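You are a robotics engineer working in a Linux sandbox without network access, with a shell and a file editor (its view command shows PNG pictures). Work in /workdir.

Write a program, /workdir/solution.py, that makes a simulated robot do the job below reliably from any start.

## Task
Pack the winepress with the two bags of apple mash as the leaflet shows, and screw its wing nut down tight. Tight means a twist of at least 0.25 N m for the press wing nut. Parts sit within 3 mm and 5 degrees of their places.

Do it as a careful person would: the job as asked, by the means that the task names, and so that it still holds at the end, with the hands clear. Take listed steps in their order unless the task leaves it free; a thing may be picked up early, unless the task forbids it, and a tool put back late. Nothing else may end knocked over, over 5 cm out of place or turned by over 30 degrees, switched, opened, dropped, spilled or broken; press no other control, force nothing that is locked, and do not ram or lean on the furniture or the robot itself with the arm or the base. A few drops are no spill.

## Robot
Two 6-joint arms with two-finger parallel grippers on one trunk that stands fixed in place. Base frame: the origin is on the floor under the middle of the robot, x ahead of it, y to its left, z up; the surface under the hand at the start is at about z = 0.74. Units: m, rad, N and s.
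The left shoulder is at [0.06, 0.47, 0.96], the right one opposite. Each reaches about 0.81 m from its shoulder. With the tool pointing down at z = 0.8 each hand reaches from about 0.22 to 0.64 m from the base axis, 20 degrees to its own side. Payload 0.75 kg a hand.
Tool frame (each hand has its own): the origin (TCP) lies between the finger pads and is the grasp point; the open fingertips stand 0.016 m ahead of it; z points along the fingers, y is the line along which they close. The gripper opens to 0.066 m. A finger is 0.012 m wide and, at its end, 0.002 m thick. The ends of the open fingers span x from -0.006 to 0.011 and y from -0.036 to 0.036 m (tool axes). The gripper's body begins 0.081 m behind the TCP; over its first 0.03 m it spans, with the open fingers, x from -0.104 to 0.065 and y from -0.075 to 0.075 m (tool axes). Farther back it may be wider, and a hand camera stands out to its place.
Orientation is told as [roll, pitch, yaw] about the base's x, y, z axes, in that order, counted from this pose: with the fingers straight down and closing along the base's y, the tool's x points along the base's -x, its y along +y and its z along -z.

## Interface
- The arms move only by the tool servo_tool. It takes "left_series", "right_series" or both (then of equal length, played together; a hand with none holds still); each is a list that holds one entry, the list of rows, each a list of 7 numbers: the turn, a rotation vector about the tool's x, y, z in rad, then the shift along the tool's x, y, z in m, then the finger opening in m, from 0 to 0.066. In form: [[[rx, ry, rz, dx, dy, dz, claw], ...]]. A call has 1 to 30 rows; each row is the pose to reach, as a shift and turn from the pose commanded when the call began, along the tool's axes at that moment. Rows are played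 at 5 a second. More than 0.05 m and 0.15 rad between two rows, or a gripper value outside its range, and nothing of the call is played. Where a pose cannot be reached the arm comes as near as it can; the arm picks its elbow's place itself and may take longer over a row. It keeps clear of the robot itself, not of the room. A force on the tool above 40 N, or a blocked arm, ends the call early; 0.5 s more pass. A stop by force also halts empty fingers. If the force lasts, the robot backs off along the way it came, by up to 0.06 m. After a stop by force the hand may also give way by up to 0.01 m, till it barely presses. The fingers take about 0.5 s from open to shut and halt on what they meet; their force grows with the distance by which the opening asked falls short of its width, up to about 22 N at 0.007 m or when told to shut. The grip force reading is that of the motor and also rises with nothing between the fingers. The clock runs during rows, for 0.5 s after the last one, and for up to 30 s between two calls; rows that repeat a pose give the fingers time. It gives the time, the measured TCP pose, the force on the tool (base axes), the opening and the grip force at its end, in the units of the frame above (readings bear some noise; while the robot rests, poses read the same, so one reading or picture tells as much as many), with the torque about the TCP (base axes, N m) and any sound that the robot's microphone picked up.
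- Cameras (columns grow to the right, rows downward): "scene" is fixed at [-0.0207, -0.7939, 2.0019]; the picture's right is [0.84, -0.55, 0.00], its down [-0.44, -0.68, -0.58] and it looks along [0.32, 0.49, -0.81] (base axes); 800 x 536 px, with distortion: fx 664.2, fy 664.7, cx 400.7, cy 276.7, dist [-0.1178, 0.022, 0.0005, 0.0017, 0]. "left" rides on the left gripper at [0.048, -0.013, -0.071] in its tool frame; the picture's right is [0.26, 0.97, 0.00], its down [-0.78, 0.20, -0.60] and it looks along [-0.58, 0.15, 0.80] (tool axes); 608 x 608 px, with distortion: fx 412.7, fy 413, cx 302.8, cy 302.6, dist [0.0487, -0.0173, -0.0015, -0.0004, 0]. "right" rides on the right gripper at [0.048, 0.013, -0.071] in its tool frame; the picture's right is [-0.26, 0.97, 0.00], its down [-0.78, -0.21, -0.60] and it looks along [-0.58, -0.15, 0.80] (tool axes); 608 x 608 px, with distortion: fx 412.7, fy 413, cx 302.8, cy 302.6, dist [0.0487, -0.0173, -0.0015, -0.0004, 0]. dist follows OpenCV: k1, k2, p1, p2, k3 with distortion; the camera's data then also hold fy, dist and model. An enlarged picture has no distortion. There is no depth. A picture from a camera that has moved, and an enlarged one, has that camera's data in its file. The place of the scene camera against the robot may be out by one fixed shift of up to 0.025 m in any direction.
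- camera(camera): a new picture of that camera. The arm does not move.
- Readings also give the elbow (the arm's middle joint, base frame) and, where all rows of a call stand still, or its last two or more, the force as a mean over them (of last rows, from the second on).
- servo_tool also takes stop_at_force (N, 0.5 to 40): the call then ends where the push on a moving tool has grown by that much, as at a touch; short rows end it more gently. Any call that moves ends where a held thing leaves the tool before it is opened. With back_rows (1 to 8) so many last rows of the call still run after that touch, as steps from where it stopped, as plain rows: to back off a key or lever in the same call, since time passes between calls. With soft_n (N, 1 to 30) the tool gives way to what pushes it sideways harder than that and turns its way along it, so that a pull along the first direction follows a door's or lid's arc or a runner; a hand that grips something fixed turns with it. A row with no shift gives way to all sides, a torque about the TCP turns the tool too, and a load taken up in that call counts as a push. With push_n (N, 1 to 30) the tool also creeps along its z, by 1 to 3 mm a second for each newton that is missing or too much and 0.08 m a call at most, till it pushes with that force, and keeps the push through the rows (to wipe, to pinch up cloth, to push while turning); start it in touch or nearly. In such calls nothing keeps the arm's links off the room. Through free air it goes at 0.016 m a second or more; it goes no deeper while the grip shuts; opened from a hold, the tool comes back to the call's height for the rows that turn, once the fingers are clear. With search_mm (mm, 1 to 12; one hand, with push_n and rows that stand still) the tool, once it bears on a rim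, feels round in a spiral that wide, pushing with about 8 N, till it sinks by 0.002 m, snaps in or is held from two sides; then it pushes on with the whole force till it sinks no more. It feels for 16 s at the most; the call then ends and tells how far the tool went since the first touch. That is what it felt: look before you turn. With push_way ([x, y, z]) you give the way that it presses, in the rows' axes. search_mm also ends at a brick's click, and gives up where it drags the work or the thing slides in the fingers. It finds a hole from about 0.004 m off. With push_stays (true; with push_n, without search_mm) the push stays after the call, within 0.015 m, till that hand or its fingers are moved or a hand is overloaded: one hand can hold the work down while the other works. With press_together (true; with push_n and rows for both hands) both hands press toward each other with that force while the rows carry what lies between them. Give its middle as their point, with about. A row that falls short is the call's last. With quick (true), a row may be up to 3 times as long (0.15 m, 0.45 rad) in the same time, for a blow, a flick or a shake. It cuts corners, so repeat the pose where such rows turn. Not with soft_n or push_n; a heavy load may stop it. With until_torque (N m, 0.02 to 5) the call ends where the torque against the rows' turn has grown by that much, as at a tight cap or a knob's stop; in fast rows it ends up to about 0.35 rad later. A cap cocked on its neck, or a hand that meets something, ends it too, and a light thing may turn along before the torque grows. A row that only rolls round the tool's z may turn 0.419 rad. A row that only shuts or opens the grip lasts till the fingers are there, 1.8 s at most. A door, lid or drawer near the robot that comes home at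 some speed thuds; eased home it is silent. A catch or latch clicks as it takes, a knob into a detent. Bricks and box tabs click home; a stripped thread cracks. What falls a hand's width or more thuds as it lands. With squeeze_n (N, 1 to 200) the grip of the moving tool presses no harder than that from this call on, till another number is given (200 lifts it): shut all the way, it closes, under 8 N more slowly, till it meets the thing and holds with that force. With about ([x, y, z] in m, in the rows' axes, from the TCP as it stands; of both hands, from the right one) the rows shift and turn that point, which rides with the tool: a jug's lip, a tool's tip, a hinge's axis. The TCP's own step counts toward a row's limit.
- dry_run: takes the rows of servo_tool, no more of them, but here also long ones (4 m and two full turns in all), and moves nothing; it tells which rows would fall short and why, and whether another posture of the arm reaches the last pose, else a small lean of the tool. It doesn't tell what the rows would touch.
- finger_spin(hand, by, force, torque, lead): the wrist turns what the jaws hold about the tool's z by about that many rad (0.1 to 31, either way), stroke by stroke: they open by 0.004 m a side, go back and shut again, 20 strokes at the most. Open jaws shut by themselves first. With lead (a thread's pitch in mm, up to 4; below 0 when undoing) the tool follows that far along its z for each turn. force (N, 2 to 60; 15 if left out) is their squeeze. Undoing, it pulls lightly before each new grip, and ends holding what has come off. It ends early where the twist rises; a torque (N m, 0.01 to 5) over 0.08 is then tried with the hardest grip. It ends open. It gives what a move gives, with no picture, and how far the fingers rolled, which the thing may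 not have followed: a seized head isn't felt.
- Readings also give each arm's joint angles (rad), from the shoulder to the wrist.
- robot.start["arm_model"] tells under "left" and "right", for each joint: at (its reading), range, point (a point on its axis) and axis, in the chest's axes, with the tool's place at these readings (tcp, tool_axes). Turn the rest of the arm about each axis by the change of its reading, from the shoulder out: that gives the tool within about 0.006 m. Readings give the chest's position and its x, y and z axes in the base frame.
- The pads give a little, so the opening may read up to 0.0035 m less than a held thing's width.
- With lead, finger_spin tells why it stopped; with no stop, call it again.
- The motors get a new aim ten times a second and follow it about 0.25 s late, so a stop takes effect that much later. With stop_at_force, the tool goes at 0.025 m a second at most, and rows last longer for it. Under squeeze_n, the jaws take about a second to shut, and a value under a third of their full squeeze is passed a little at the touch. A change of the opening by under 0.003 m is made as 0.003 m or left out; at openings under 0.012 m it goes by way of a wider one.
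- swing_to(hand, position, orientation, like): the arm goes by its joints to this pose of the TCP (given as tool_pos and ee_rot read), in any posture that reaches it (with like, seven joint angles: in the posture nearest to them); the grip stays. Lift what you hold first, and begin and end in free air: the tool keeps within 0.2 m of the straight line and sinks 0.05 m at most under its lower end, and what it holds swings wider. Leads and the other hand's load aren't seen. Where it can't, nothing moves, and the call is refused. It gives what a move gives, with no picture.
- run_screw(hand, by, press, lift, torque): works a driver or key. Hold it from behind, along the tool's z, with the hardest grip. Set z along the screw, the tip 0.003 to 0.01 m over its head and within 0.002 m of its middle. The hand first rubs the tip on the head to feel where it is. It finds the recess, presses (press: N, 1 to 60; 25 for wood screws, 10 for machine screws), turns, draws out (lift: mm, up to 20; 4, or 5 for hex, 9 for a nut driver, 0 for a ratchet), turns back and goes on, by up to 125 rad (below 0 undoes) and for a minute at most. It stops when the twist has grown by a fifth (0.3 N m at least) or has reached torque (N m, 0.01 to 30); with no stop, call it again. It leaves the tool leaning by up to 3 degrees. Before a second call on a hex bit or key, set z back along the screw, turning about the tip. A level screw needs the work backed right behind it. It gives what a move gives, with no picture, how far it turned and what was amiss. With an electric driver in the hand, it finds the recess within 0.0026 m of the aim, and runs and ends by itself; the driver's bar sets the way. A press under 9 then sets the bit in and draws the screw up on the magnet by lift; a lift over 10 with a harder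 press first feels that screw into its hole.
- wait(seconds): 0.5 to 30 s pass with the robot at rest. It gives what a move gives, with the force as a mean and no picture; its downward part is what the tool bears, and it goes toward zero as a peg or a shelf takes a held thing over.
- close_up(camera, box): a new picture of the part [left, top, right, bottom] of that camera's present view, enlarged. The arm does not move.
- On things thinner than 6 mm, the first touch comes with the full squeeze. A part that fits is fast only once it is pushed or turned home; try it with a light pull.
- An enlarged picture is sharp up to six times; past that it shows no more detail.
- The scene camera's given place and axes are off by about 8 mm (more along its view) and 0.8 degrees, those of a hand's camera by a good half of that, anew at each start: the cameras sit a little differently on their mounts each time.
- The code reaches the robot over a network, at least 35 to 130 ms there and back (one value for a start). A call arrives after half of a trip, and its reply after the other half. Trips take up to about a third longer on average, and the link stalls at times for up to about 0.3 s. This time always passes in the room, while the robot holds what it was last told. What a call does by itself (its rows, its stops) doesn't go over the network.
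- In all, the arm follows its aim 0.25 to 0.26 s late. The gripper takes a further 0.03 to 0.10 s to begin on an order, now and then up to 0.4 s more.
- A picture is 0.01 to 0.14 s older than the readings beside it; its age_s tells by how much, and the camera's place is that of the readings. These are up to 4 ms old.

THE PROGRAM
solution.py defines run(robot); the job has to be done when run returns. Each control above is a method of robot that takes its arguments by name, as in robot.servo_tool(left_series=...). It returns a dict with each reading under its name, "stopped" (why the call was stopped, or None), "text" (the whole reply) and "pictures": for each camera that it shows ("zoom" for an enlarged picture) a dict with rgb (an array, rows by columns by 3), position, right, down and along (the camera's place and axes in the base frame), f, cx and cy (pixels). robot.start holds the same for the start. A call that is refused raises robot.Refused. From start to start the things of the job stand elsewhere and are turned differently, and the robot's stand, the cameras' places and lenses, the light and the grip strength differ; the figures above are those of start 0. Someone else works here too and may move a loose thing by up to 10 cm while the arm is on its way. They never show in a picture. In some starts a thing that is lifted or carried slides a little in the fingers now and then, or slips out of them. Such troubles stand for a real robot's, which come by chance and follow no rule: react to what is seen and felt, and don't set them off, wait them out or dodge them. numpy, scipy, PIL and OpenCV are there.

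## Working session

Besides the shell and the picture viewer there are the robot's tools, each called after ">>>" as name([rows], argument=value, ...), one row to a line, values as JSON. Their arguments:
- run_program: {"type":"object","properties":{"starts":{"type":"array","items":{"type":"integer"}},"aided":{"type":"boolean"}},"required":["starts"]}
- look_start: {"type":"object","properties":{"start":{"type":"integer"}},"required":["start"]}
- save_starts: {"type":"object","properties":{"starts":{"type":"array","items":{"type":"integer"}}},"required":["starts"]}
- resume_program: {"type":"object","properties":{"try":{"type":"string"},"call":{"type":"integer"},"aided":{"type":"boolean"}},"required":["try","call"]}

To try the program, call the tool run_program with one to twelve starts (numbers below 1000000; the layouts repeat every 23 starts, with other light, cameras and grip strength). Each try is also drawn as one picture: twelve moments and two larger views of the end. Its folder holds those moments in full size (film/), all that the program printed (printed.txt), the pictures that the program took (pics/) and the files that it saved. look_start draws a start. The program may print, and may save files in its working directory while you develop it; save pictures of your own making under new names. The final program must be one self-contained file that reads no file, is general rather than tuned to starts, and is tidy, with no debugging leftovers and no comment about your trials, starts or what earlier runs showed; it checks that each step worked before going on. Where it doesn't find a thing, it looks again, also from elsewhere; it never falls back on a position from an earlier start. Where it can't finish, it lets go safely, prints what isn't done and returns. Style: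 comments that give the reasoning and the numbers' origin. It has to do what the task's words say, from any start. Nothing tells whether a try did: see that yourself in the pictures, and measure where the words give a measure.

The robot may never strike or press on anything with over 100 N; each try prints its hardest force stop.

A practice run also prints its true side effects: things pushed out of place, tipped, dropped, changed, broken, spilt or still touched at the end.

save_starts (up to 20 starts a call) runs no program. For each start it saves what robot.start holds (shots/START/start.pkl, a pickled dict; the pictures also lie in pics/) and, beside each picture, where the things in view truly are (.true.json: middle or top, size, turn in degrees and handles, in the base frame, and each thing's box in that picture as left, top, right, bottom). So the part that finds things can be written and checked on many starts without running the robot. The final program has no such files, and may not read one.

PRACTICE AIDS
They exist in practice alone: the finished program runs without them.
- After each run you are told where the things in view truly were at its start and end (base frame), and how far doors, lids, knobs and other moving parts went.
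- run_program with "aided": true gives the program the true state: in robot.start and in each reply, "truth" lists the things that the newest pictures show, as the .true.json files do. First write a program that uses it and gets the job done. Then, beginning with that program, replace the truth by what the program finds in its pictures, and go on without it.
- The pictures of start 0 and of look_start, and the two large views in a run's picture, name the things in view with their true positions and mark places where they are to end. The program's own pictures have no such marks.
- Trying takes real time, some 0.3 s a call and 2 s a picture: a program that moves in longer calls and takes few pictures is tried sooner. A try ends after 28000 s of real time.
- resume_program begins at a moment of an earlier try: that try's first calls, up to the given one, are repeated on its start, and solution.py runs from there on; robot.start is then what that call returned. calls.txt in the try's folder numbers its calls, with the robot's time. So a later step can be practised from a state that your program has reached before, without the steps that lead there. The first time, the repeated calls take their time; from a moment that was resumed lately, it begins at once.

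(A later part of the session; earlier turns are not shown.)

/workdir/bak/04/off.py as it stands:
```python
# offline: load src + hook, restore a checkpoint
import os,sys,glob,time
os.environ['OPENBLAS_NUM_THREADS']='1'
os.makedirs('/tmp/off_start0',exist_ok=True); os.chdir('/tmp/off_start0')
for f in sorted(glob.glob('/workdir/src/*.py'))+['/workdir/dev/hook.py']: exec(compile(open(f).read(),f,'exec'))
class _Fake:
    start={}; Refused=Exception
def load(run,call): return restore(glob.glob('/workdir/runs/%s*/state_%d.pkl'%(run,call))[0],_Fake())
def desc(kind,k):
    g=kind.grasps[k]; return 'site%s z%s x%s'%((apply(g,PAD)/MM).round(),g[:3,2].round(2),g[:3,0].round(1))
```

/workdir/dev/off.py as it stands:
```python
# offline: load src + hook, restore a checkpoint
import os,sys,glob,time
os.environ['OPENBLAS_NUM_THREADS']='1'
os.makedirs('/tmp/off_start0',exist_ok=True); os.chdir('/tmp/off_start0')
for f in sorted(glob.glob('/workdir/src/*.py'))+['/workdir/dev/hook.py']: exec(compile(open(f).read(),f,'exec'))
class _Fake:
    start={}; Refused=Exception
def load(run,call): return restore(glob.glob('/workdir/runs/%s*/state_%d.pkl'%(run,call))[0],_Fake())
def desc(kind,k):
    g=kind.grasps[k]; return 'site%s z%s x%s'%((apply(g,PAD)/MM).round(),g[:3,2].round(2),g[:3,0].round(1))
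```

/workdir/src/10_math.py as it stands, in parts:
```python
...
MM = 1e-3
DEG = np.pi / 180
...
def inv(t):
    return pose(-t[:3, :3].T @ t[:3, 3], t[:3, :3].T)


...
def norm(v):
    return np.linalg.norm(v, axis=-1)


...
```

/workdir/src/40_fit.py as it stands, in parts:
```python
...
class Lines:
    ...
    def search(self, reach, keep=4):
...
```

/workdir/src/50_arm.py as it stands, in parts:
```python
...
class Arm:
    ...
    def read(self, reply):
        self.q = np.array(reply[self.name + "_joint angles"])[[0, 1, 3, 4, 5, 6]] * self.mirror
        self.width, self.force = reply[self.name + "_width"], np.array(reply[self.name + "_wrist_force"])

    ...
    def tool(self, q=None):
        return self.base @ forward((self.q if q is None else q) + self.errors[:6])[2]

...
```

View /tmp/a.png

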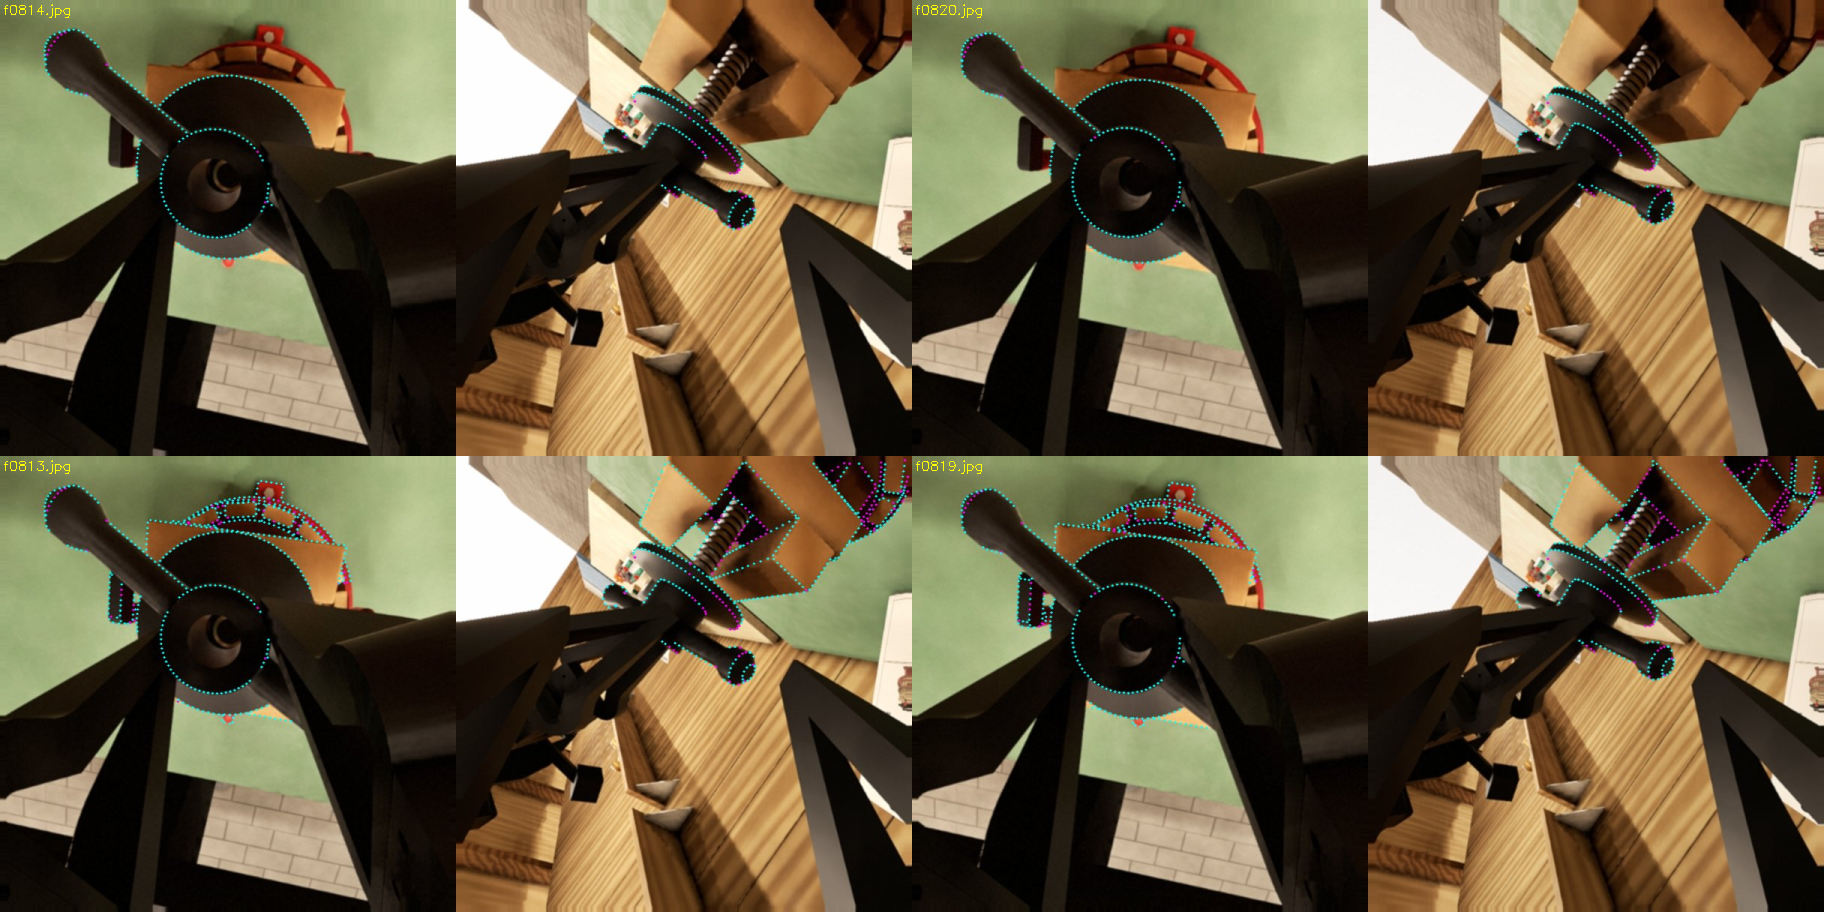

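```bash
cd /workdir && cat src/50_arm.py
```

```text
# ---------------------------------------------------------------- the arms

# Link lengths, the upper arm's kink and the joints' ranges (less a margin), from robot.start["arm_model"].
# The wrist's pitch is kept from straight, where its two rolls could not be told apart.
UPPER, FORE, HAND, KINK = 0.30594, 0.3, 0.2, 0.1974
LOWEST = np.array([-2.9, -1.7, 0.62, -2.6, 0.22, -2.98])
HIGHEST = np.array([2.9, 1.17, 2.95, 2.6, 2.12, 2.98])
RESERVE = np.array([[0.15, 0.1, 0.2, 0.3, 0.15, 0.05], [0.15, 0.04, 0.04, 0.3, 0.04, 0.05]])
WIDE_OPEN = 0.066
EMPTY = 3 * MM                      # shut fingers that read less hold nothing
BEARING = 11                        # N: friction alone reads less
COUNT = 0.00153                     # one step of a joint's encoder, rad
STIFFNESS = np.array([100, 300, 220, 30, 60, 30])       # N m / rad, roughly, from leaning on a stop


class Trouble(Exception):
    """A step did not work out; the caller may try it again."""


def forward(q):
    """Elbow, wrist and tool pose, counted from the shoulder, for joint angles [..., 6]."""
    waist = about(2, q[..., 0])
    elbow = UPPER * (waist @ about(1, q[..., 1] + KINK))[..., 2]
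    fore = waist @ about(1, q[..., 1] + q[..., 2])
    wrist = elbow + FORE * fore[..., 2]
    rot = fore @ about(2, q[..., 3]) @ about(1, q[..., 4]) @ about(2, q[..., 5])
    return elbow, wrist, pose(wrist + HAND * rot[..., 2], rot)


def inverse(tool):
    """The joint angles for tool poses; a pose out of reach gives a straight elbow."""
    x, y, z = np.moveaxis(tool[..., :3, 3] - HAND * tool[..., :3, 2], -1, 0)
    bend = np.arccos(np.clip((x * x + y * y + z * z - UPPER ** 2 - FORE ** 2) / (2 * UPPER * FORE), -1, 1))
    waist = np.arctan2(y, x)
    lean = np.arctan2(np.hypot(x, y), z) - np.arctan2(FORE * np.sin(bend), UPPER + FORE * np.cos(bend))
    m = about(1, -lean - bend) @ about(2, -waist) @ tool[..., :3, :3]
    return np.stack([waist, lean - KINK, bend + KINK, np.arctan2(m[..., 1, 2], m[..., 0, 2]),
                     np.arccos(np.clip(m[..., 2, 2], -1, 1)), np.arctan2(m[..., 2, 1], -m[..., 2, 0])], -1)


def jacobian(q):
    """How the TCP shifts with each joint."""
    tools = forward(q + np.vstack([np.zeros(6), 1e-5 * np.eye(6)]))[2]
    return (tools[1:, :3, 3] - tools[0, :3, 3]).T / 1e-5


def reachable(q, reserve=0.0):
    """`reserve` is the share of RESERVE that may be drawn on."""
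    return ((q > LOWEST - reserve * RESERVE[0]) & (q < HIGHEST + reserve * RESERVE[1])).all(-1)


def strides(q):
    """The steps between postures, each as a share of what one row may move."""
    tool = forward(q)[2]
    cosine = ((tool[1:, :3, :3] * tool[:-1, :3, :3]).sum((1, 2)) - 1) / 2
    return np.maximum(norm(np.diff(tool[:, :3, 3], axis=0)) / 0.05, np.arccos(np.clip(cosine, -1, 1)) / 0.15)


def between(path, spacing):
    """The path through joint space, filled in so that no joint steps farther than `spacing`."""
    legs = [np.linspace(a, b, int(abs(b - a).max() / spacing) + 2)[1:] for a, b in zip(path, path[1:])]
    return np.vstack([path[:1], *legs])


class Arm:
    """One arm: where its tool truly is for a reading, and how to get it to a pose despite friction.
    Joint angles are kept as read, mirrored for the left arm so that one model serves both."""

    def __init__(self, robot, name):
        self.robot, self.name, self.side = robot, name, 1 if name == "left" else -1
        self.mirror = np.array([-self.side, 1, 1, -self.side, 1, -self.side])
        self.shoulder = pose((0.06, 0.47 * self.side, 0.96))
        # Parked, the hand is over the plinth. From there it can swing on, folded so as to pass the pole
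        # at the plinth's back, and stretch out behind the robot.
        self.parked, *self.retreat = np.array([(-1.7 * self.side, -0.4, 1.97, 0, 1.57, 0), (-2.8 * self.side, -0.4, 1.97, 0, 1.57, 0),
                                               (-2.8 * self.side, 0.35, 1.5, 0, 1.1, 0)])
        self.read(robot.start)
        stated = Rotation.from_euler("xyz", robot.start[name + "_ee_rot"]).as_matrix() @ np.diag([-1, 1, -1])
        self.given_mount = inv(pose(robot.start[name + "_tool_pos"], stated)) @ stated_pose(robot.start["pictures"][name])
        # What the readings get wrong: six joint offsets, the pose of the base, that of the camera.
        self.errors, self.sightings = np.zeros(18), []
        self.fix = np.eye(4)                # what the latest picture adds to that, good only nearby
        self.opening, self.load, self.grip = WIDE_OPEN, None, np.eye(4)
        self.goal, self.way, self.learnt = self.q.copy(), np.zeros(6), np.zeros((2, 6))
        self.palm, self.sent, self.twin = palm_shape(self.side), None, None
        self.anchored = self.watching = False

    def read(self, reply):
        self.q = np.array(reply[self.name + "_joint angles"])[[0, 1, 3, 4, 5, 6]] * self.mirror
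        self.width, self.force = reply[self.name + "_width"], np.array(reply[self.name + "_wrist_force"])

    # -- the calibrated model

    @property
    def base(self):
        return self.fix @ self.shoulder @ step(self.errors[6:12])

    @property
    def mount(self):
        return self.given_mount @ step(self.errors[12:])

    def tool(self, q=None):
        return self.base @ forward((self.q if q is None else q) + self.errors[:6])[2]

    def joints(self, tool):
        return inverse(inv(self.base) @ tool) - self.errors[:6]

    def calibrate(self):
        """Fit the errors to the sightings: (reading, camera pose, information), where a sighting
        without a reading is that of the camera against its own fingers."""
        spread = np.r_[[0.05] * 6, 0.03, 0.03, 0.004, 0.006, 0.006, 0.03, [0.007] * 3, [0.012] * 3]
        floor = np.diag(np.r_[[0.5 * MM] * 3, [0.1 * DEG] * 3] ** 2)
        roots = [np.linalg.inv(np.linalg.cholesky(np.linalg.inv(information + np.eye(6)) + floor))
                 for _, _, information in self.sightings]

        def misses(e):
            base, mount = self.shoulder @ step(e[6:12]), self.given_mount @ step(e[12:])
            rows = [root @ step_of(inv(seen) @ (mount if q is None else base @ forward(q + e[:6])[2] @ mount))
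                    for (q, seen, _), root in zip(self.sightings, roots)]
            return np.concatenate(rows + [e / spread])

        self.errors = least_squares(misses, self.errors, x_scale=spread, loss="soft_l1", f_scale=2.0).x
        self.fix = np.eye(4)
        return norm(misses(self.errors)[:-18].reshape(-1, 6))

    def fingers(self, frame, shapes=FAT_FINGERS, rough=None, width=None):
        return [Body(shapes[side], frame @ flat(y=side * (width or self.width) / 2), rough=rough) for side in (1, -1)]

    def bodies(self, q=None, width=None):
        """The arm as the other one has to reckon with it, and as it may stand in a camera's way."""
        q = self.q if q is None else q
        tool, (elbow, wrist, _) = self.tool(q), forward(q + self.errors[:6])
        chain = [*apply(self.base, [(0, 0, -0.2), (0, 0, 0), elbow, wrist]), apply(tool, (0, 0, -0.15))]
        parts = self.fingers(tool, width=width) + [Body(self.palm, tool)]
        for a, b in zip(chain, chain[1:]):
            axis = unit(b - a)
            across = unit(np.cross(axis, (0.6, 0.8, 0.01)))
            parts.append(Body(limb_shape(round(norm(b - a), 2)), pose(a, np.c_[across, np.cross(axis, across), axis])))
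        return parts

    # -- moving

    def lead(self, q, way):
        """How far the command has to run ahead of joints that move the given way (-1 or 1 each).
        Sag and friction were measured by stepping the joints to and fro; at the shoulder both
        grow with the weight's moment. What a move shows beyond that is kept in `learnt`."""
        elbow, wrist, _ = forward(q)
        moment = 6.7 * UPPER * np.sin(q[1] + KINK) + 10.9 * np.hypot(*wrist[:2])
        sag = np.array([0, 0.002 + 0.0032 * moment, 0.0055, 0, 0, 0])
        friction = np.array([0.003, 0.005 + 0.0011 * moment, 0.008, 0.003, 0.004, 0.003])
        return way * friction - sag + self.learnt[(way > 0).astype(int), np.arange(6)]

    def anchor(self):
        """Rows count from the commanded pose, which is not told at the start or after a stop.
        A swing to where the arm already is makes it known."""
        self.goal, self.way = self.q.copy(), np.zeros(6)
        self.learnt[:] = 0
        aim = self.q + self.lead(self.q, self.way)
        self.sent = self.shoulder @ forward(aim)[2]
        angles = Rotation.from_matrix(self.sent[:3, :3] @ np.diag([-1, 1, -1])).as_euler("xyz")
        try:
            self.read(self.robot.swing_to(hand=self.name, position=self.sent[:3, 3].tolist(), orientation=angles.tolist(),
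                                          like=np.insert(aim * self.mirror, 2, 0).tolist()))
            self.anchored = True
        except self.robot.Refused:
            self.anchored = False

    def play(self, tools, **options):
        """Send commanded poses as rows. Returns why the robot stopped, if it did."""
        for first in range(0, len(tools), 30):
            rows = [np.r_[np.roll(step_of(inv(self.sent) @ t), 3), self.opening].tolist() for t in tools[first:first + 30]]
            try:
                reply = self.robot.servo_tool(**{self.name + "_series": [rows]}, **options)
            except self.robot.Refused as refusal:
                return str(refusal)
            self.read(reply)
            self.twin.read(reply)           # an arm that holds still creeps by millimetres
            self.sent = tools[first:first + 30][-1]
            if reply["stopped"] or "out of reach" in reply["text"]:
                self.goal, self.way, self.anchored = self.q.copy(), np.zeros(6), False
                self.sent = self.shoulder @ forward(self.q)[2]
                return reply["stopped"]
        return None

    def follow(self, path, pace=0.8, free=True, **options):
        """Run through joint waypoints, easing in and out. `pace` is a share of the top speed; a
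        move that is not `free` may end in touch, so its end says nothing about friction."""
        fine = between(np.vstack([self.goal, path]), 0.02)
        run = np.r_[0, np.cumsum(strides(fine) + 1e-9)]
        count = int(run[-1] / pace + 2 * min(run[-1] / pace, 1)) + 1
        speeds = np.minimum(np.minimum(np.arange(count) + 1, count - np.arange(count)), 3)
        stations = np.stack([np.interp(np.cumsum(speeds) / speeds.sum() * run[-1], run, joint) for joint in fine.T], 1)
        aims, turned_at, before = [inverse(inv(self.shoulder) @ self.sent)], self.q.copy(), self.q
        self.learnt *= np.exp(-run[-1] / 20)
        for q in stations:
            going = abs(q - turned_at) > 0.6 * COUNT
            self.way, turned_at = np.where(going, np.sign(q - turned_at), self.way), np.where(going, q, turned_at)
            aim = q + self.lead(q, self.way)
            aims += list(np.linspace(aims[-1], aim, int(strides(np.array([aims[-1], aim]))[0] / 0.96) + 2)[1:])
        stopped = self.play(self.shoulder @ forward(np.array(aims[1:] + aims[-1:]))[2], **options)
        if stopped:
            raise Trouble(f"the {self.name} arm was stopped: {stopped}")
        self.goal, short = stations[-1], stations[-1] - self.q
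        if not self.anchored or free and abs(short).max() > 0.045:      # more than friction: the command was cut short
            self.anchor()
            if abs(short).max() > 0.08:
                raise Trouble(f"the {self.name} arm fell short of its goal")
        elif free:
            moved, row = abs(self.q - before) > 1.5 * COUNT, (self.way > 0).astype(int)
            self.learnt[row, np.arange(6)] += np.clip(short, -0.01, 0.01)
            self.learnt[1 - row, np.arange(6)] += 0.5 * moved * np.clip(short, -0.01, 0.01)
            self.learnt = np.clip(self.learnt, -0.025, 0.025)

    def line(self, end, start=None):
        """Joint waypoints for a straight move of the tool, or None if it can't be made."""
        start = self.tool(self.goal) if start is None else start
        shift, swing = end[:3, 3] - start[:3, 3], turn_of(end[:3, :3] @ start[:3, :3].T)
        shares = np.linspace(0, 1, int(max(norm(shift) / 0.01, norm(swing) / 0.05)) + 2)[:, None]
        path = self.joints(pose(start[:3, 3] + shares * shift, Rotation.from_rotvec(shares * swing).as_matrix() @ start[:3, :3]))
        return path if reachable(path, 1).all() and abs(np.diff(path, axis=0)).max() < 0.5 else None

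    def slide_to(self, end, pace=0.3, within=None, free=True, bearing=BEARING):
        """Move the tool straight to a pose and, if asked, creep on till it reads `within` of it
        or bears on something with that force."""
        path = self.line(end)
        if path is None:
            raise Trouble(f"the {self.name} arm can't reach there")
        self.follow(path[1:], pace, free)
        for _ in range(4 if within else 0):
            miss = step_of(inv(end) @ self.tool())
            if norm(miss[:3]) + 0.04 * norm(miss[3:]) < within or norm(self.force) > bearing:
                break
            self.follow(path[-1:], pace)

    def set_fingers(self, opening, **options):
        self.opening = float(np.clip(opening, 0, WIDE_OPEN))
        self.play(np.array([self.sent] * 3), **options)
```

```bash
cd /workdir && cat > dev/nut_dbg.py <<'E'
exec(open('/workdir/dev/off.py').read())
import pickle
for d in sys.argv[1:]:
    d=glob.glob('/workdir/runs/'+d)[0]
    V,_=pickle.load(open(d+'/views.pkl','rb')); M=pickle.load(open(d+'/moves.pkl','rb')); print(d)
    for v in V:
        if v['load']=='wing nut':
            cam=v['view']; tool=cam@inv(v['mount']); n=inv(v['press'])@tool@v['grip']
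            if norm(n[:2,3])<.02: print(v['call'],v['arm'],(n[:3,3]/MM).round(1),'tilt',(n[:2,2]/DEG).round(1),'F',[m[8] for m in M if m[9]<v['call'] and m[0]==v['arm']][-1])
E
python3 dev/nut_dbg.py 037_start224 037_start223 037_start225 037_start230; python3 - <<'E'
import cv2
a=[cv2.imread('/workdir/runs/037_start224/f%04d.jpg'%n) for n in (812,814,816,818,820)]
import numpy as np
cv2.imwrite('/tmp/a.png',np.vstack([np.hstack([cv2.resize(np.clip((i[170:320,210:360]/255.)**.5*255,0,255).astype(np.uint8),None,fx=2.4,fy=2.4) for i in a]),np.hstack([cv2.resize(i[60:260,608+220:608+420],(360,360)) for i in a])]))
E
```

```text
/workdir/runs/037_start224
1706 right [  0.4   1.6 245.6] tilt [-0.1 -0.1] F [-2.8 -3.1 -4.2]
1711 right [  0.3  -0.4 244.3] tilt [-0.1  0.2] F [ 3.6  3.7 -3.2]
1718 right [  0.8  -1.  231.8] tilt [-0.4 -0. ] F [ 4.3  4.4 -4.4]
1725 right [  1.5  -1.2 226.7] tilt [-0.2  0.2] F [-0.4  0.  -3.1]
1732 right [ -0.7  -1.3 227.9] tilt [0.3 0.4] F [ 1.7  1.7 -5.2]
1735 right [  0.4   1.9 227.3] tilt [-0.3 -0.4] F [ 5.1  4.1 -2.2]
1739 right [  2.8   0.5 226.9] tilt [-0.3 -0.4] F [ 4.4  4.8 -2.2]
1743 right [  1.2   1.1 225.4] tilt [-0.3 -0.6] F [ 3.1  2.8 -0.6]
1747 right [  2.4   1.2 225. ] tilt [-0.5 -0.3] F [ 0.2 -1.2  2.1]
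1754 right [  2.9   2.1 243.3] tilt [1.6 1. ] F [-1.1 -2.  -4.1]
/workdir/runs/037_start223
1130 right [  0.5   0.8 245.4] tilt [-0.2  0.2] F [-3.7 -3.3 -5. ]
1137 right [  0.1   0.2 243.4] tilt [0.2 0.2] F [ 2.8  3.5 -3.6]
1144 right [ -0.8   0.6 228.9] tilt [ 0.2 -0.5] F [ 4.4  3.2 -2.8]
1151 right [ -0.1   1.1 226.8] tilt [0.1 0.1] F [-4.3 -4.  -4.8]
1158 right [ -0.7   0.7 226.3] tilt [0.1 0.1] F [-0.5  0.7 -2.8]
1163 right [ -0.5  -0.3 217.3] tilt [0.2 0.2] F [ 0.5  1.2 -5. ]
/workdir/runs/037_start225
1114 right [ -2.5   0.9 243.1] tilt [0.2 0.4] F [-3.6 -3.2 -4.2]
1117 right [  1.7  -0.8 244.4] tilt [-0.1 -0.1] F [ 0.8  0.8 -4.3]
1124 right [  1.2  -0.7 228. ] tilt [-0.  -0.2] F [ 0.  -0.7 -2. ]
1131 right [ -0.4   0.8 229.1] tilt [-0.2  0.1] F [ 4.8  4.2 -3.5]
1136 right [  0.5  -0.2 217.5] tilt [-0.  -0.2] F [ 8.1  6.7 -3.3]
/workdir/runs/037_start230
1109 right [  0.5  -0.9 245.6] tilt [0.2 0.2] F [-4.7 -2.1 -5.5]
1116 right [ -0.5   0.1 242.8] tilt [0.4 0.1] F [ 6.1  4.6 -2.4]
1123 right [ -1.3  -0.9 228.9] tilt [0.1 0.4] F [-0.5  0.3 -6.1]
1130 right [ -0.1  -0.5 228.7] tilt [-0.   0.1] F [-3.9 -3.8 -5.5]
1135 right [  0.2  -0.1 217.5] tilt [-0.2  0. ] F [ 6.3  5.2 -4.8]
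```

View /tmp/a.png

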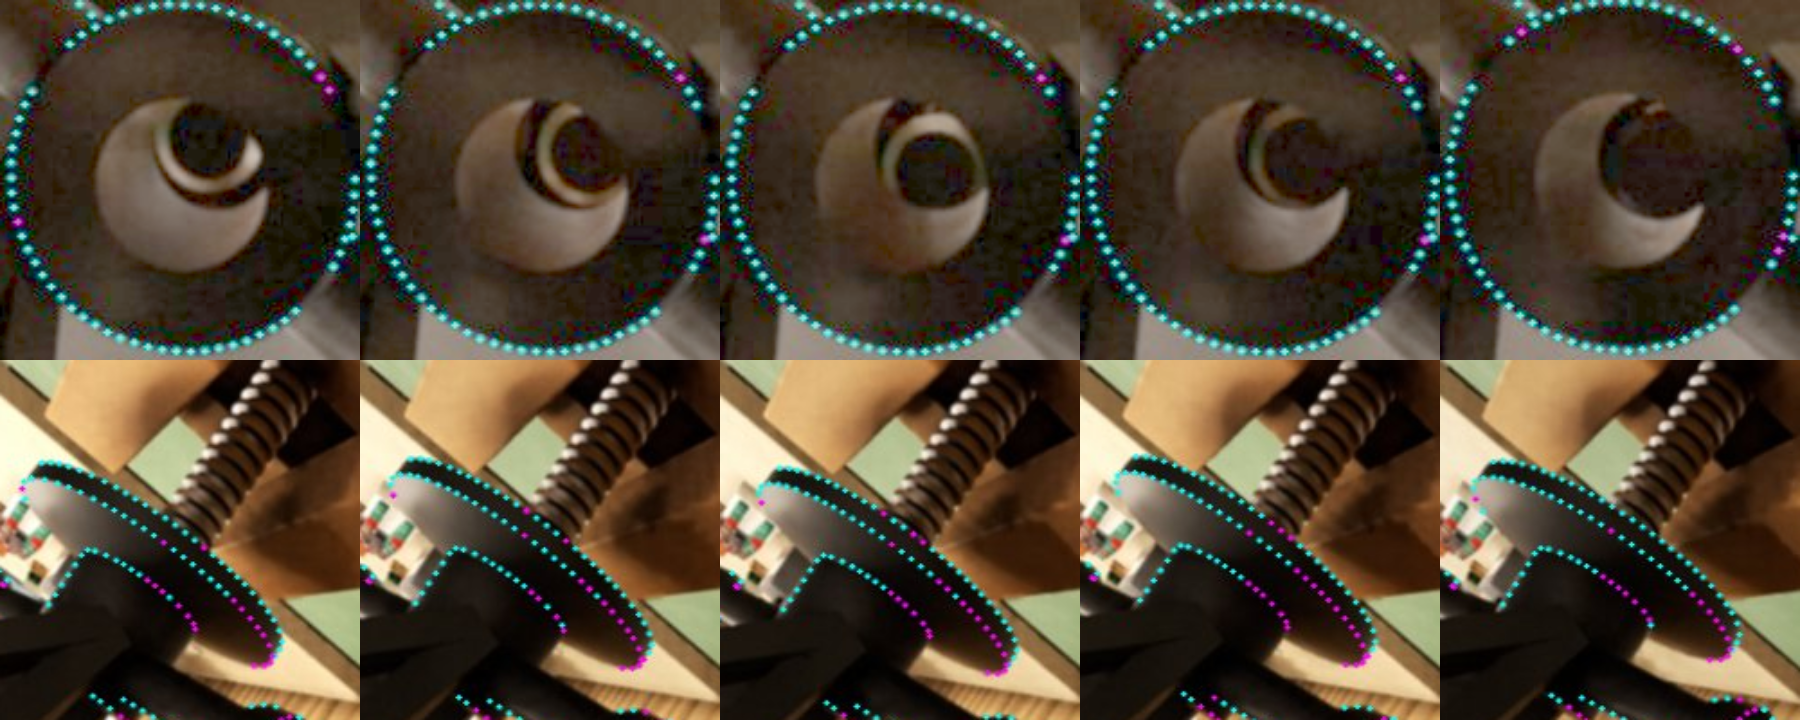

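```bash
cd /workdir && python3 - <<'E'
import glob,re,collections
C=collections.defaultdict(collections.Counter)
for f in glob.glob('runs/03[0-7]_*/log.txt')+glob.glob('runs/02[0-9]_*/log.txt'):
    kind=None;n=None
    for l in open(f):
        m=re.search(r'PICK (.+?) (left|right)',l)
        if m: kind=m[1];n=None
        if ' guided' in l: n=0
        elif '  load' in l and n is not None: n+=1
        elif ' pressed' in l: C[kind][n]+=1;n=None
        elif 'not go home' in l: C[kind]['fail']+=1; print(f,l.strip())
for k,v in C.items(): print(k,dict(v))
E
grep -hE "TROUBLE" runs/03[67]_*/log.txt runs/026_*/log.txt | sed 's/.*TROUBLE f[0-9]* //; s/row [0-9]*/row/' | cut -c1-120 | sort | uniq -c | sort -rn; cat src/65_plan.py
```

```text
runs/036_start209/log.txt [967 2456] TROUBLE f4780 the bag does not go home
runs/036_start209/log.txt [1574 4130] TROUBLE f7821 the bag does not go home
runs/037_start224/log.txt [1748 2465] TROUBLE f820 the wing nut does not go home
runs/024_start102/log.txt [686 976] TROUBLE f354 the pin does not go home
runs/024_start105/log.txt [628 865] TROUBLE f346 the pin does not go home
runs/020_start2318/log.txt [584 1002] TROUBLE f434 the pin does not go home
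bag {1: 84, 'fail': 2, 4: 1, 3: 1}
basket half {1: 90}
pin {1: 60, 2: 12, 4: 3, 3: 4, 'fail': 3}
board {1: 74, 2: 1}
block {1: 142}
wing nut {1: 30, 2: 6, 'fail': 1}
     17 no pin is in sight
     15 the bag keeps catching on its way in
     11 the fingers closed to 14 mm on the wing nut
     10 the right arm was stopped: stopped in row (right hand): the held thing left the tool; the commanded pose is now the meas
      7 the right arm fell short of its goal
      6 the left arm was stopped: stopped in row (left hand): the held thing left the tool; the commanded pose is now the measur
      6 the bag is not where it was
      3 the pin is not where it was
      3 the left arm can't reach there
      2 the board is not where it was
      2 the block is not where it was
      2 the basket half is not where it was
      2 the bag does not go home
      2 it did not work out after many tries
      1 the wing nut does not go home
      1 the right arm was stopped: stopped in row (right hand): the force on the tool passed its limit at 40 N (the readings are
      1 the right arm was stopped: stopped in row (right hand): the arm was blocked; the commanded pose is now the measured one
      1 the bag is not seen in its place


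# ---------------------------------------------------------------- choosing grasps

LOOK = 70 * MM                      # the hand looks at a part from this far back along its fingers
LIFT = 18 * MM
ROOMY, NARROW = 14 * MM, 5 * MM     # how much wider than a part the fingers open, with and without room


def backed(tools, by):
    return tools @ flat(z=-by)


def strain(arm, tools, reserve=0.0):
    """What it costs the arm to take up all of these poses [pose, grasp]: nothing well inside its
    range, more with a nearly straight elbow or wrist, where friction tells most, and inf beyond."""
    q = arm.joints(np.array(tools))
    cost = (np.maximum(1.1 - q[..., 2], 0) / 0.4) ** 2 + (np.maximum(0.6 - q[..., 4], 0) / 0.35) ** 2
    cost += (np.maximum(0.8 - q[..., 2], 0) / 0.12) ** 2
    cost += (np.maximum(abs(q[..., 5]) - 2.6, 0) / 0.3) ** 2 + (np.maximum(q[..., 4] - 1.8, 0) / 0.3) ** 2
    steady = abs(np.diff(q, axis=0)).max(-1).max(0) < 1.5
    return np.where(reachable(q, reserve).all(0) & steady, cost.max(0), np.inf)


def tightness(gap):
    return np.inf if gap < 0 else 4 * max(1 - gap / (5 * MM), 0) ** 2 + 6 * (gap < SNUG)


def lift_of(kind):
    return LIFT + (24 * MM if kind is PINS else 0)      # a pin's prongs have to leave their holes


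def leaning(tools, most):
    """What it costs that the hand leans: the part pivots sooner, and a camera that gets down to the
    level of the fingertips sees little. It stands 30 degrees off the fingers, towards the tool's x."""
    lean, sight = (np.arccos(np.clip(-tools[..., 2, :3] @ way, -1, 1)) for way in (UP, (-0.5, 0, 0.87)))
    return np.where(lean < most, 0.7 * (lean / (40 * DEG)) ** 2 + (np.maximum(sight - 55 * DEG, 0) / (18 * DEG)) ** 2, np.inf)


def pick_strain(arm, kind, tools):
    return strain(arm, [backed(tools, LOOK), tools, shifted(tools, lift_of(kind) * UP)]) + leaning(tools, 90 * DEG)


def rest_cost(arm, kind, attitude):
    """What it costs to set a part down so with each grasp; the hand's body has to stay clear of the table."""
    tools = pose(rot=attitude) @ kind.grasps
    clear = carry(tools, arm.palm.corners)[..., 2].min(1) > (kind.shape.corners @ attitude[2]).min() + 12 * MM
    return np.where(clear, leaning(tools, 70 * DEG), np.inf)


def place_strain(arm, place, turned_by, grasps, reserve=0.0):
    tools = [place.target(turned_by, out, up) @ grasps for out, up in (*place.kind.way, (0, 0))]
    twists = (15 * DEG, 30 * DEG, 45 * DEG) if place.kind is NUTS else ()       # to start its thread
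    tools += [place.target(turned_by - twist) @ grasps for twist in twists]
    return strain(arm, tools + [backed(tools[-1], LOOK)], reserve) + leaning(tools[0], (62 + 12 * reserve) * DEG)


def reach_gap(room, kind, at, grasp, opening):
    """The least gap as open fingers go to or come from a part at this pose."""
    q = room.arm.joints(np.array([backed(at @ grasp, by) for by in (0, 0.012, 0.03, 0.05, LOOK)]))
    return room.clearance(q, min(opening, WIDE_OPEN), between_fingers=[Body(kind.shape, at)], far=6 * MM).min()


def place_gap(room, place, turned_by, grasp, width):
    kind = place.kind
    tools = np.array([place.target(turned_by, out, up) @ grasp for out, up in (*kind.way, (0, 0))])
    gap = room.clearance(between(room.arm.joints(tools), 0.04), width, far=6 * MM).min()
    return gap if gap < -2 * MM else min(gap, reach_gap(room, kind, place.target(turned_by), grasp, width + NARROW))


def cheapest(offers, surcharge, tries=150):
    """The (cost, offer) with the least sum of its known cost and a surcharge that is slow to work out."""
    best = np.inf, None
    for cost, *offer in sorted(offers, key=lambda o: o[0])[:tries]:
        if cost >= best[0]:
            break
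        best = min(best, (cost + surcharge(*offer), offer), key=lambda b: b[0])
    return best


class Planner:
    """Weighs the ways of bringing one of some things to one of some places."""

    def __init__(self, bench, things, places, doubt=0):
        """`doubt` scatters the grasps' costs, so that one that has failed is not chosen again and again."""
        self.bench, self.things, self.places, self.kind = bench, things, places, places[0].kind
        self.costs = self.kind.costs + doubt * bench.chance.random(len(self.kind.costs))
        self.place_cost, self.pick_cost = lru_cache(None)(self.place_cost), lru_cache(None)(self.pick_cost)
        # For each arm and grasp that can serve a place: (cost, arm, grasp's number, place, turn).
        self.endings, self.meant = [], None
        for arm in bench.arms:
            for place in places:
                for turned_by in place.turns:
                    costs = self.costs + place_strain(arm, place, turned_by, self.kind.grasps)
                    self.endings += [(costs[k], arm, k, place, turned_by) for k in np.flatnonzero((costs < np.inf) & self.kind.true)]

    def place_cost(self, arm, k, place, turned_by):
        room = self.bench.room(arm, [t for t in self.things if t.place is place or t is arm.load])
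        return tightness(place_gap(room, place, turned_by, self.kind.grasps[k], self.kind.widths[k]))

    def pick_cost(self, arm, k, thing):
        room, kind = self.bench.room(arm, [thing]), self.kind
        return tightness(reach_gap(room, kind, thing.pose, kind.grasps[k], kind.widths[k] + NARROW + 2 * MM))

    def pick(self, limit):
        """(arm, grasp's number, thing): for one move if that costs less than the limit, else for the first of two,
        between which the part is set down nearer to the press or changes hands. The part and its
        place are chosen so that the next part can still reach the other place."""
        kind = self.kind
        strains = {(arm, thing): np.where(kind.usual | (not thing.upright), pick_strain(arm, kind, thing.pose @ kind.grasps), np.inf)
                   for arm in self.bench.arms for thing in self.things}

        def surcharge(arm, k, thing, place, turned_by):
            cost = self.place_cost(arm, k, place, turned_by)
            return cost if cost == np.inf else cost + self.pick_cost(arm, k, thing)

        taken = {thing.place for thing in self.things}
        moves = {(thing, place): cheapest([(cost + 0.5 * strains[arm, thing][k], arm, k, thing, place, turned_by)
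                                           for cost, arm, k, to, turned_by in self.endings if to is place], surcharge, tries=250)
                 for thing in self.things for place in self.places if thing.place is place or place not in taken and not thing.place}
        cheap = {pair: cost for pair, (cost, _) in moves.items() if cost < limit}
        if cheap:
            pair = min(cheap, key=lambda pair: 1.1 * cheap[pair] + min([20] + [cheap[p] for p in cheap if not {*p} & {*pair}]))
            self.meant = pair[1]
            return moves[pair][1][:3]
        resting = np.min([rest_cost(self.bench.arms[0], kind, attitude) + index // 2 * 2 for index, (attitude, _) in enumerate(kind.rests)], 0)
        offers = [(self.costs[k] + min(resting[k], 8) + 0.5 * costs[k], arm, k, thing)
                  for (arm, thing), costs in strains.items() for k in np.flatnonzero(costs < np.inf)]
        return cheapest(offers, self.pick_cost, tries=600)[1]

    def place(self, arm):
        """(place, turn) for the part as it now lies in the hand, or None."""
        grasp, room = inv(arm.grip), self.bench.room(arm, [arm.load])
        taken = {thing.place for thing in self.things if thing is not arm.load}
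        offers = [(place_strain(arm, place, turned_by, grasp[None], 0.6)[0] + 5 * (place is not self.meant), place, turned_by)
                  for place in self.places if place not in taken for turned_by in place.turns]
        return cheapest(offers, lambda place, turned_by: tightness(place_gap(room, place, turned_by, grasp, arm.width) + 2 * MM))[1]

    def free_spots(self, arm, attitude, fall):
        """Poses on the table, with their costs, at which this hand can set its load down in that way."""
        kind, area, berth = self.kind, self.bench.area, (25 if self.kind is PINS else 10) * MM
        x, y, yaw = (v.ravel() for v in np.meshgrid(np.arange(area[0] + 0.04, 0.66, 0.02), np.arange(-0.45, 0.45, 0.02),
                                                    np.arange(24) * 15 * DEG))
        # Where the fingertips reach lower than the part, it is let go that much above the table.
        tips = np.vstack([apply(tip.pose, tip.shape.corners) for tip in arm.fingers(inv(arm.grip), FINGER_TIPS, width=arm.width + ROOMY)])
        foot = np.r_[(attitude @ kind.shape.middle)[:2], min((kind.shape.corners @ attitude[2]).min(), (tips @ attitude[2]).min() - 3 * MM)]
        poses = pose(np.c_[x, y, np.full(x.size, TABLE)], about(2, yaw)) @ pose(-foot, attitude)
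        costs = pick_strain(arm, kind, poses @ inv(arm.grip))
        costs += 2 * norm(poses[:, :2, 3] - arm.load.pose[:2, 3]) + 3 * norm(poses[:, :2, 3] - self.bench.press.pose[:2, 3])
        poses, costs = poses[costs < np.inf], costs[costs < np.inf]
        for points in (kind.shape.cloud(30 * MM)[::4], kind.shape.cloud(14 * MM)):
            spread = carry(poses, np.vstack([points, apply(fall, points)]))
            free = (spread[..., 0].min(1) > area[0] + 0.02) & (gaps_to(spread, self.bench.bodies([arm.load]), berth + MM) > berth)
            poses, costs = poses[free], costs[free]
        # There has to be room above too: under the dish a part would fit, but not the hand.
        roomy = norm(carry(poses @ fall, kind.shape.middle[None])[:, 0, :2] - self.bench.press.pose[:2, 3]) > 0.12 + berth
        return poses[roomy], costs[roomy]

    def stopover(self, arm, attitude, fall):
        """A free spot where the held part can be set down and taken up again for its place. Failing
        that, the one most easily reached, from where it can be moved on once more; or None."""
        kind, room, (poses, down) = self.kind, self.bench.room(arm), self.free_spots(arm, attitude, fall)
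        landed = poses @ fall

        @lru_cache(None)
        def set_down(n):
            return tightness(reach_gap(room, kind, poses[n], inv(arm.grip), arm.width + ROOMY))

        def surcharge(n, taker, k):
            if set_down(n) == np.inf:
                return np.inf
            opening = kind.widths[k] + ROOMY
            return set_down(n) + tightness(reach_gap(self.bench.room(taker, [arm.load]), kind, landed[n], kind.grasps[k], opening))

        onward, served = [], 0
        for cost, taker, k, place, turned_by in sorted(self.endings, key=lambda ending: ending[0]):
            if served == 20 or not len(poses) or landed[0, 2, 2] > 0.9 and not kind.usual[k]:
                continue
            costs = cost + down + pick_strain(taker, kind, landed @ kind.grasps[k])
            if (costs < np.inf).any() and self.place_cost(taker, k, place, turned_by) < np.inf:
                costs += self.place_cost(taker, k, place, turned_by)
                onward += [(costs[n], n, taker, k) for n in np.argsort(costs)[:120:4] if costs[n] < np.inf]
                served += 1
        nearer = [(down[n], n) for n in np.argsort(down)[::7]]
        offer = cheapest(onward, surcharge, tries=400)[1] or cheapest(nearer, set_down, tries=400)[1]
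        return offer and poses[offer[0]]

    def meeting(self, giver):
        """(pose in mid-air, grasp's number) for the other hand to take the part over, or None.
        Best is a grasp with which it can go on to a place; else one with which it can stand it up."""
        kind, taker, chance = self.kind, giver.twin, np.random.default_rng(0)
        spots = chance.uniform((0.24, -0.12, TABLE + 0.16), (0.5, 0.12, TABLE + 0.5), (12000, 3))
        given = pose(spots, Rotation.from_quat(chance.normal(size=(len(spots), 4))).as_matrix())
        giving = strain(giver, [given, backed(given, LOOK)]) + 5 * (spots[:, 2] - TABLE)
        given, giving = given[giving < np.inf], giving[giving < np.inf]
        poses, onward = given @ giver.grip, np.where(kind.usual & kind.true, kind.costs + 12, np.inf)
        for cost, arm, k, place, turned_by in sorted(self.endings, key=lambda ending: ending[0])[:300]:
            if arm is taker and kind.usual[k]:
                onward[k] = min(onward[k], cost + self.place_cost(arm, k, place, turned_by))
        onward += leaning(kind.grasps, 90 * DEG)

        def surcharge(n, k):
            cost = 0
            for arm, grasp, width, other, tool in ((taker, kind.grasps[k], kind.widths[k], giver, given[n]),
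                                                   (giver, inv(giver.grip), giver.width, taker, poses[n] @ kind.grasps[k])):
                hand = other.bodies(other.joints(tool), kind.widths[k] if other is taker else None)
                room = Room(arm, self.bench.bodies([giver.load]) + hand, self.bench.area)
                cost += 2 * tightness(reach_gap(room, kind, poses[n], grasp, width + NARROW + 2 * MM) - MM)
            return cost

        offers = []
        for k in np.flatnonzero(onward < np.inf):
            taken = poses @ kind.grasps[k]
            costs = onward[k] + giving + strain(taker, [backed(taken, LOOK), taken])
            offers += [(costs[n], n, k) for n in np.argsort(costs)[:9:4] if costs[n] < np.inf]
        offer = cheapest(offers, surcharge, tries=600)[1]
        return offer and (poses[offer[0]], offer[1])
```

```bash
cd /workdir && cat src/77_shove.py; cat dev/lying_dry.py
```

```text
# ---------------------------------------------------------------- where no grasp gets hold of a part

FORK = 20 * MM                      # the fingertips push side by side, this far apart
# A bag on its side is 2 mm too long for the fingers. Like a book on a shelf, it tips up when fingertips
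# press on its top near one end and drag that briskly over the edge below: this path, as (forward, up).
TOPPLE = np.array([(0, 8), (0, 0), (88, -18)]) * MM
PRESSURE = 13                       # N: with less the fingertips skid over the cloth


class Shove:
    """Stands a fallen bag up, or slides a part to where there is more room for the hand."""

    def __init__(self, bench, thing):
        self.bench, self.thing, offers = bench, thing, []
        lean, side, flip = (v.ravel() * DEG for v in np.meshgrid(range(-60, 61, 12), range(-48, 49, 12), (0, 180)))
        rots = about(0, side) @ about(1, -lean) @ DOWN @ about(2, flip)
        edges = np.array([(-1.3, 0, 14), (8.7, 0, 14)]) * MM @ np.swapaxes(rots, 1, 2)      # of the fingertips
        for cost, frame, path, travel in self.strokes():
            # A push is made with the foremost edge. Toppling takes the lowest, and fingers that lean out of the bag's way.
            way, fit_for = ((-1, 0, 0), (lean <= 0) & (abs(side) < 30 * DEG)) if path is TOPPLE else ((1, 0, 0), lean > -30 * DEG)
            hands = pose(-edges[np.arange(len(rots)), (edges @ way).argmax(1)], rots)[fit_for]
            tools = np.array([frame @ shifted(hands, (forward, 0, up)) for forward, up in path])
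            tools = np.array([backed(tools[0], LOOK), *tools, backed(tools[-1], 40 * MM)])
            for arm in bench.arms:
                costs = cost + strain(arm, tools) + leaning(tools[0], 70 * DEG) + 3 * abs(side[fit_for])
                if path is TOPPLE:              # the fingertips bite best on a stroke away from the shoulder
                    costs -= 1.5 * frame[:3, 0] @ unit(thing.middle - arm.base[:3, 3])
                offers += [(costs[n], arm, tools[:, n], frame[:3, 0] * travel) for n in np.flatnonzero(costs < np.inf)]
        self.offer = cheapest(offers, self.surcharge, tries=900)[1]

    def strokes(self):
        """(cost, frame at the first touch with x forward, path, how far the part goes)"""
        bench, thing, chance = self.bench, self.thing, self.bench.chance
        points, others = apply(thing.pose, thing.shape.cloud(6 * MM)), bench.bodies([thing])
        floor, options = points[:, 2].min(), []
        for heading in np.arange(24) * 15 * DEG:
            for height in (5 * MM, 10 * MM, 16 * MM):
                for travel in (0.03, 0.06):
                    frame = flat(*thing.middle[:2], floor + height, heading) @ flat(y=chance.normal(0, thing.shape.radius / 6))
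                    local = apply(inv(frame), points)
                    met = local[(abs(local[:, 1]) < FORK / 2 + 4 * MM) & (local[:, 2] > -MM), 0]
                    if len(met):
                        options.append((6 + 2 * chance.random(), frame @ flat(met.min()), [(-8 * MM, 0), (travel, 0)], travel))
        if thing.kind is BAGS and abs(thing.pose[2, 2]) < 0.3 and floor < TABLE + 8 * MM:
            for side in (1, -1):
                frame = flat(*thing.middle[:2], TABLE + 44 * MM, np.arctan2(*side * thing.pose[1::-1, 2]))
                options.append((0, frame @ flat(22 * MM), TOPPLE, 0.04))
        for cost, frame, path, travel in options:
            swept = (points[::5] + np.linspace(0, travel, 5)[:, None, None] * frame[:3, 0] + 2 * MM * UP).astype(np.float32)
            gaps, edge = gaps_to(swept, others, 0.06), swept[..., 0].min(1) - bench.area[0]
            if gaps.min() > min(gaps[0] - MM, 3 * MM) and edge[-1] > min(edge[0], 0.02):
                x, y, _ = swept[-1].mean(0)
                yield cost + 50 * (0.06 - gaps[-1]) + 10 * np.hypot(x - 0.38, max(abs(y) - 0.25, 0)), frame, path, travel

    def surcharge(self, arm, tools, _):
        room, q = self.bench.room(arm, [self.thing]), arm.joints(tools)
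        gap = room.clearance(between(q[:2], 0.05), FORK, between_fingers=[self.thing], far=6 * MM).min()
        return tightness(gap if gap < 0 else min(gap, room.clearance(between(q[1:], 0.05), FORK, far=6 * MM).min()))

    def carry_out(self):
        bench, thing, (arm, tools, travel) = self.bench, self.thing, self.offer
        bench.park(arm.twin)
        arm.opening, own, views = FORK, inv(thing.pose), []
        bench.travel(arm, arm.joints(tools[0]))
        for tool in (backed(tools[1], 30 * MM), tools[1]):
            views.append(bench.look(arm, thing.middle))
            bench.locate(thing, views, 5)
            # The stroke follows the part as it is seen now, but keeps level.
            change = thing.pose @ own
            change = flat(*thing.middle[:2], 0, yaw_of(change)) @ flat(*-apply(inv(change), thing.middle)[:2])
            arm.slide_to(change @ tool, within=1.5 * MM)
        path = arm.joints(change @ tools[2:-1])
        if len(path) == 1:
            arm.follow(path, 0.12, free=False, stop_at_force=25)
        else:
            for q, pace in zip(path, (0.08, 9)):
                arm.follow([q - PRESSURE * jacobian(q)[2] / STIFFNESS], pace, free=False)
        arm.slide_to(change @ tools[-1])
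        thing.expect(shifted(thing.pose, travel))
        bench.lose(thing)
exec(open('/workdir/dev/plan_dry.py').read().split("if __name__")[0])
# attitude: direction (own axes) that points down
ATT={'bas_back':(BASKETS,(1,0,0),.25),'bas_face':(BASKETS,(-1,0,0),0),'bas_head':(BASKETS,(0,0,1),0),
 'boa_head':(BOARDS,(0,0,1),0),'boa_tilt':(BOARDS,(-.67,0,.74),0),'boa_edge':(BOARDS,(-1,0,0),0),
 'nut_head':(NUTS,(0,0,1),0),'nut_side':(NUTS,(0,.85,.53),0),'blo_side':(BLOCKS,(0,1,0),0),'blo_end':(BLOCKS,(1,0,0),0),'blo_up':(BLOCKS,(0,0,-1),0),
 'pin_flat':(PINS,(0,1,0),0),'pin_edge':(PINS,(1,0,0),0),'pin_head':(PINS,(0,0,1),0),
 'bag_face':(BAGS,(-1,0,0),0),'bag_back':(BAGS,(1,0,0),.1),'bag_up':(BAGS,(0,0,-1),0),'bas_up':(BASKETS,(0,0,-1),0),'boa_up':(BOARDS,(0,0,-1),0),'nut_up':(NUTS,(0,0,-1),0)}
def scene(name,seed):
    kind,down,rock=ATT[name]; rng=np.random.default_rng(seed); s=int(rng.integers(20)); b=bench_of(s); b.steps=steps=leaflet_steps(b.press.pose)
    n=[i for i,p in enumerate(steps) if p[0].kind is kind][0]
    todo=[p for st in steps[:n] for p in st]+([steps[n][rng.integers(2)]] if rng.random()<.5 and kind is not NUTS else [])
    for p in todo:
        t=[t for t in b.things if t.kind is p.kind and not t.place][0]; t.place=p; t.pose=p.target(p.turns[0]); t.resting=True
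    t=[t for t in b.things if t.kind is kind and not t.place][-1]; home=t.middle
    b.things=[u for u in b.things if u is t or u.kind is not kind or u.place]
    for _ in range(500):
        d=about(2,rng.normal(0,rock))@unit(np.array(down,float)); rot=about(2,rng.uniform(0,7))@tipping(d).as_matrix()
        xy=(home+(b.press.pose[:3,3]-home)*rng.uniform(0,1.1)+rng.normal(0,.05,3))[:2]
        P=pose((*xy,0),rot)@pose(-kind.shape.middle); P[2,3]+=TABLE-apply(P,kind.shape.corners)[:,2].min()
        pts=apply(P,kind.shape.cloud(6*MM))
        if pts[:,0].min()>b.area[0] and gaps_to(pts[None].astype(np.float32),b.bodies([t]),3*MM)[0]>MM and norm(xy-b.press.pose[:2,3])>.085: break
    t.pose=P; b.detours=0
    return b,t,[p for p in steps[n] if p not in todo],s
def case(a):
    name,seed=a; b,t,op,s=scene(name,seed); out=[]; t0=time.time(); d=(t.middle-b.press.pose[:3,3])[:2]; head='%s %d L%d at %s r%.0f:'%(name,seed,s,t.middle[:2],norm(d)/MM)
    try:
        for it in range(4):
            if not t.place: bring(b,op,out,[])
    except Trouble as e: out.append('!!! %s'%e)
    return head+' '+' '.join(o[4:] for o in out)+('' if t.place else '  FAIL')+' %.0fs'%(time.time()-t0)
if __name__=='__main__':
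    n=int(sys.argv[1])
    with mp.Pool(2) as pool:
        for r in pool.imap(case,[(name,k) for name in sys.argv[2:] for k in range(n)]): print(r,flush=True)
```

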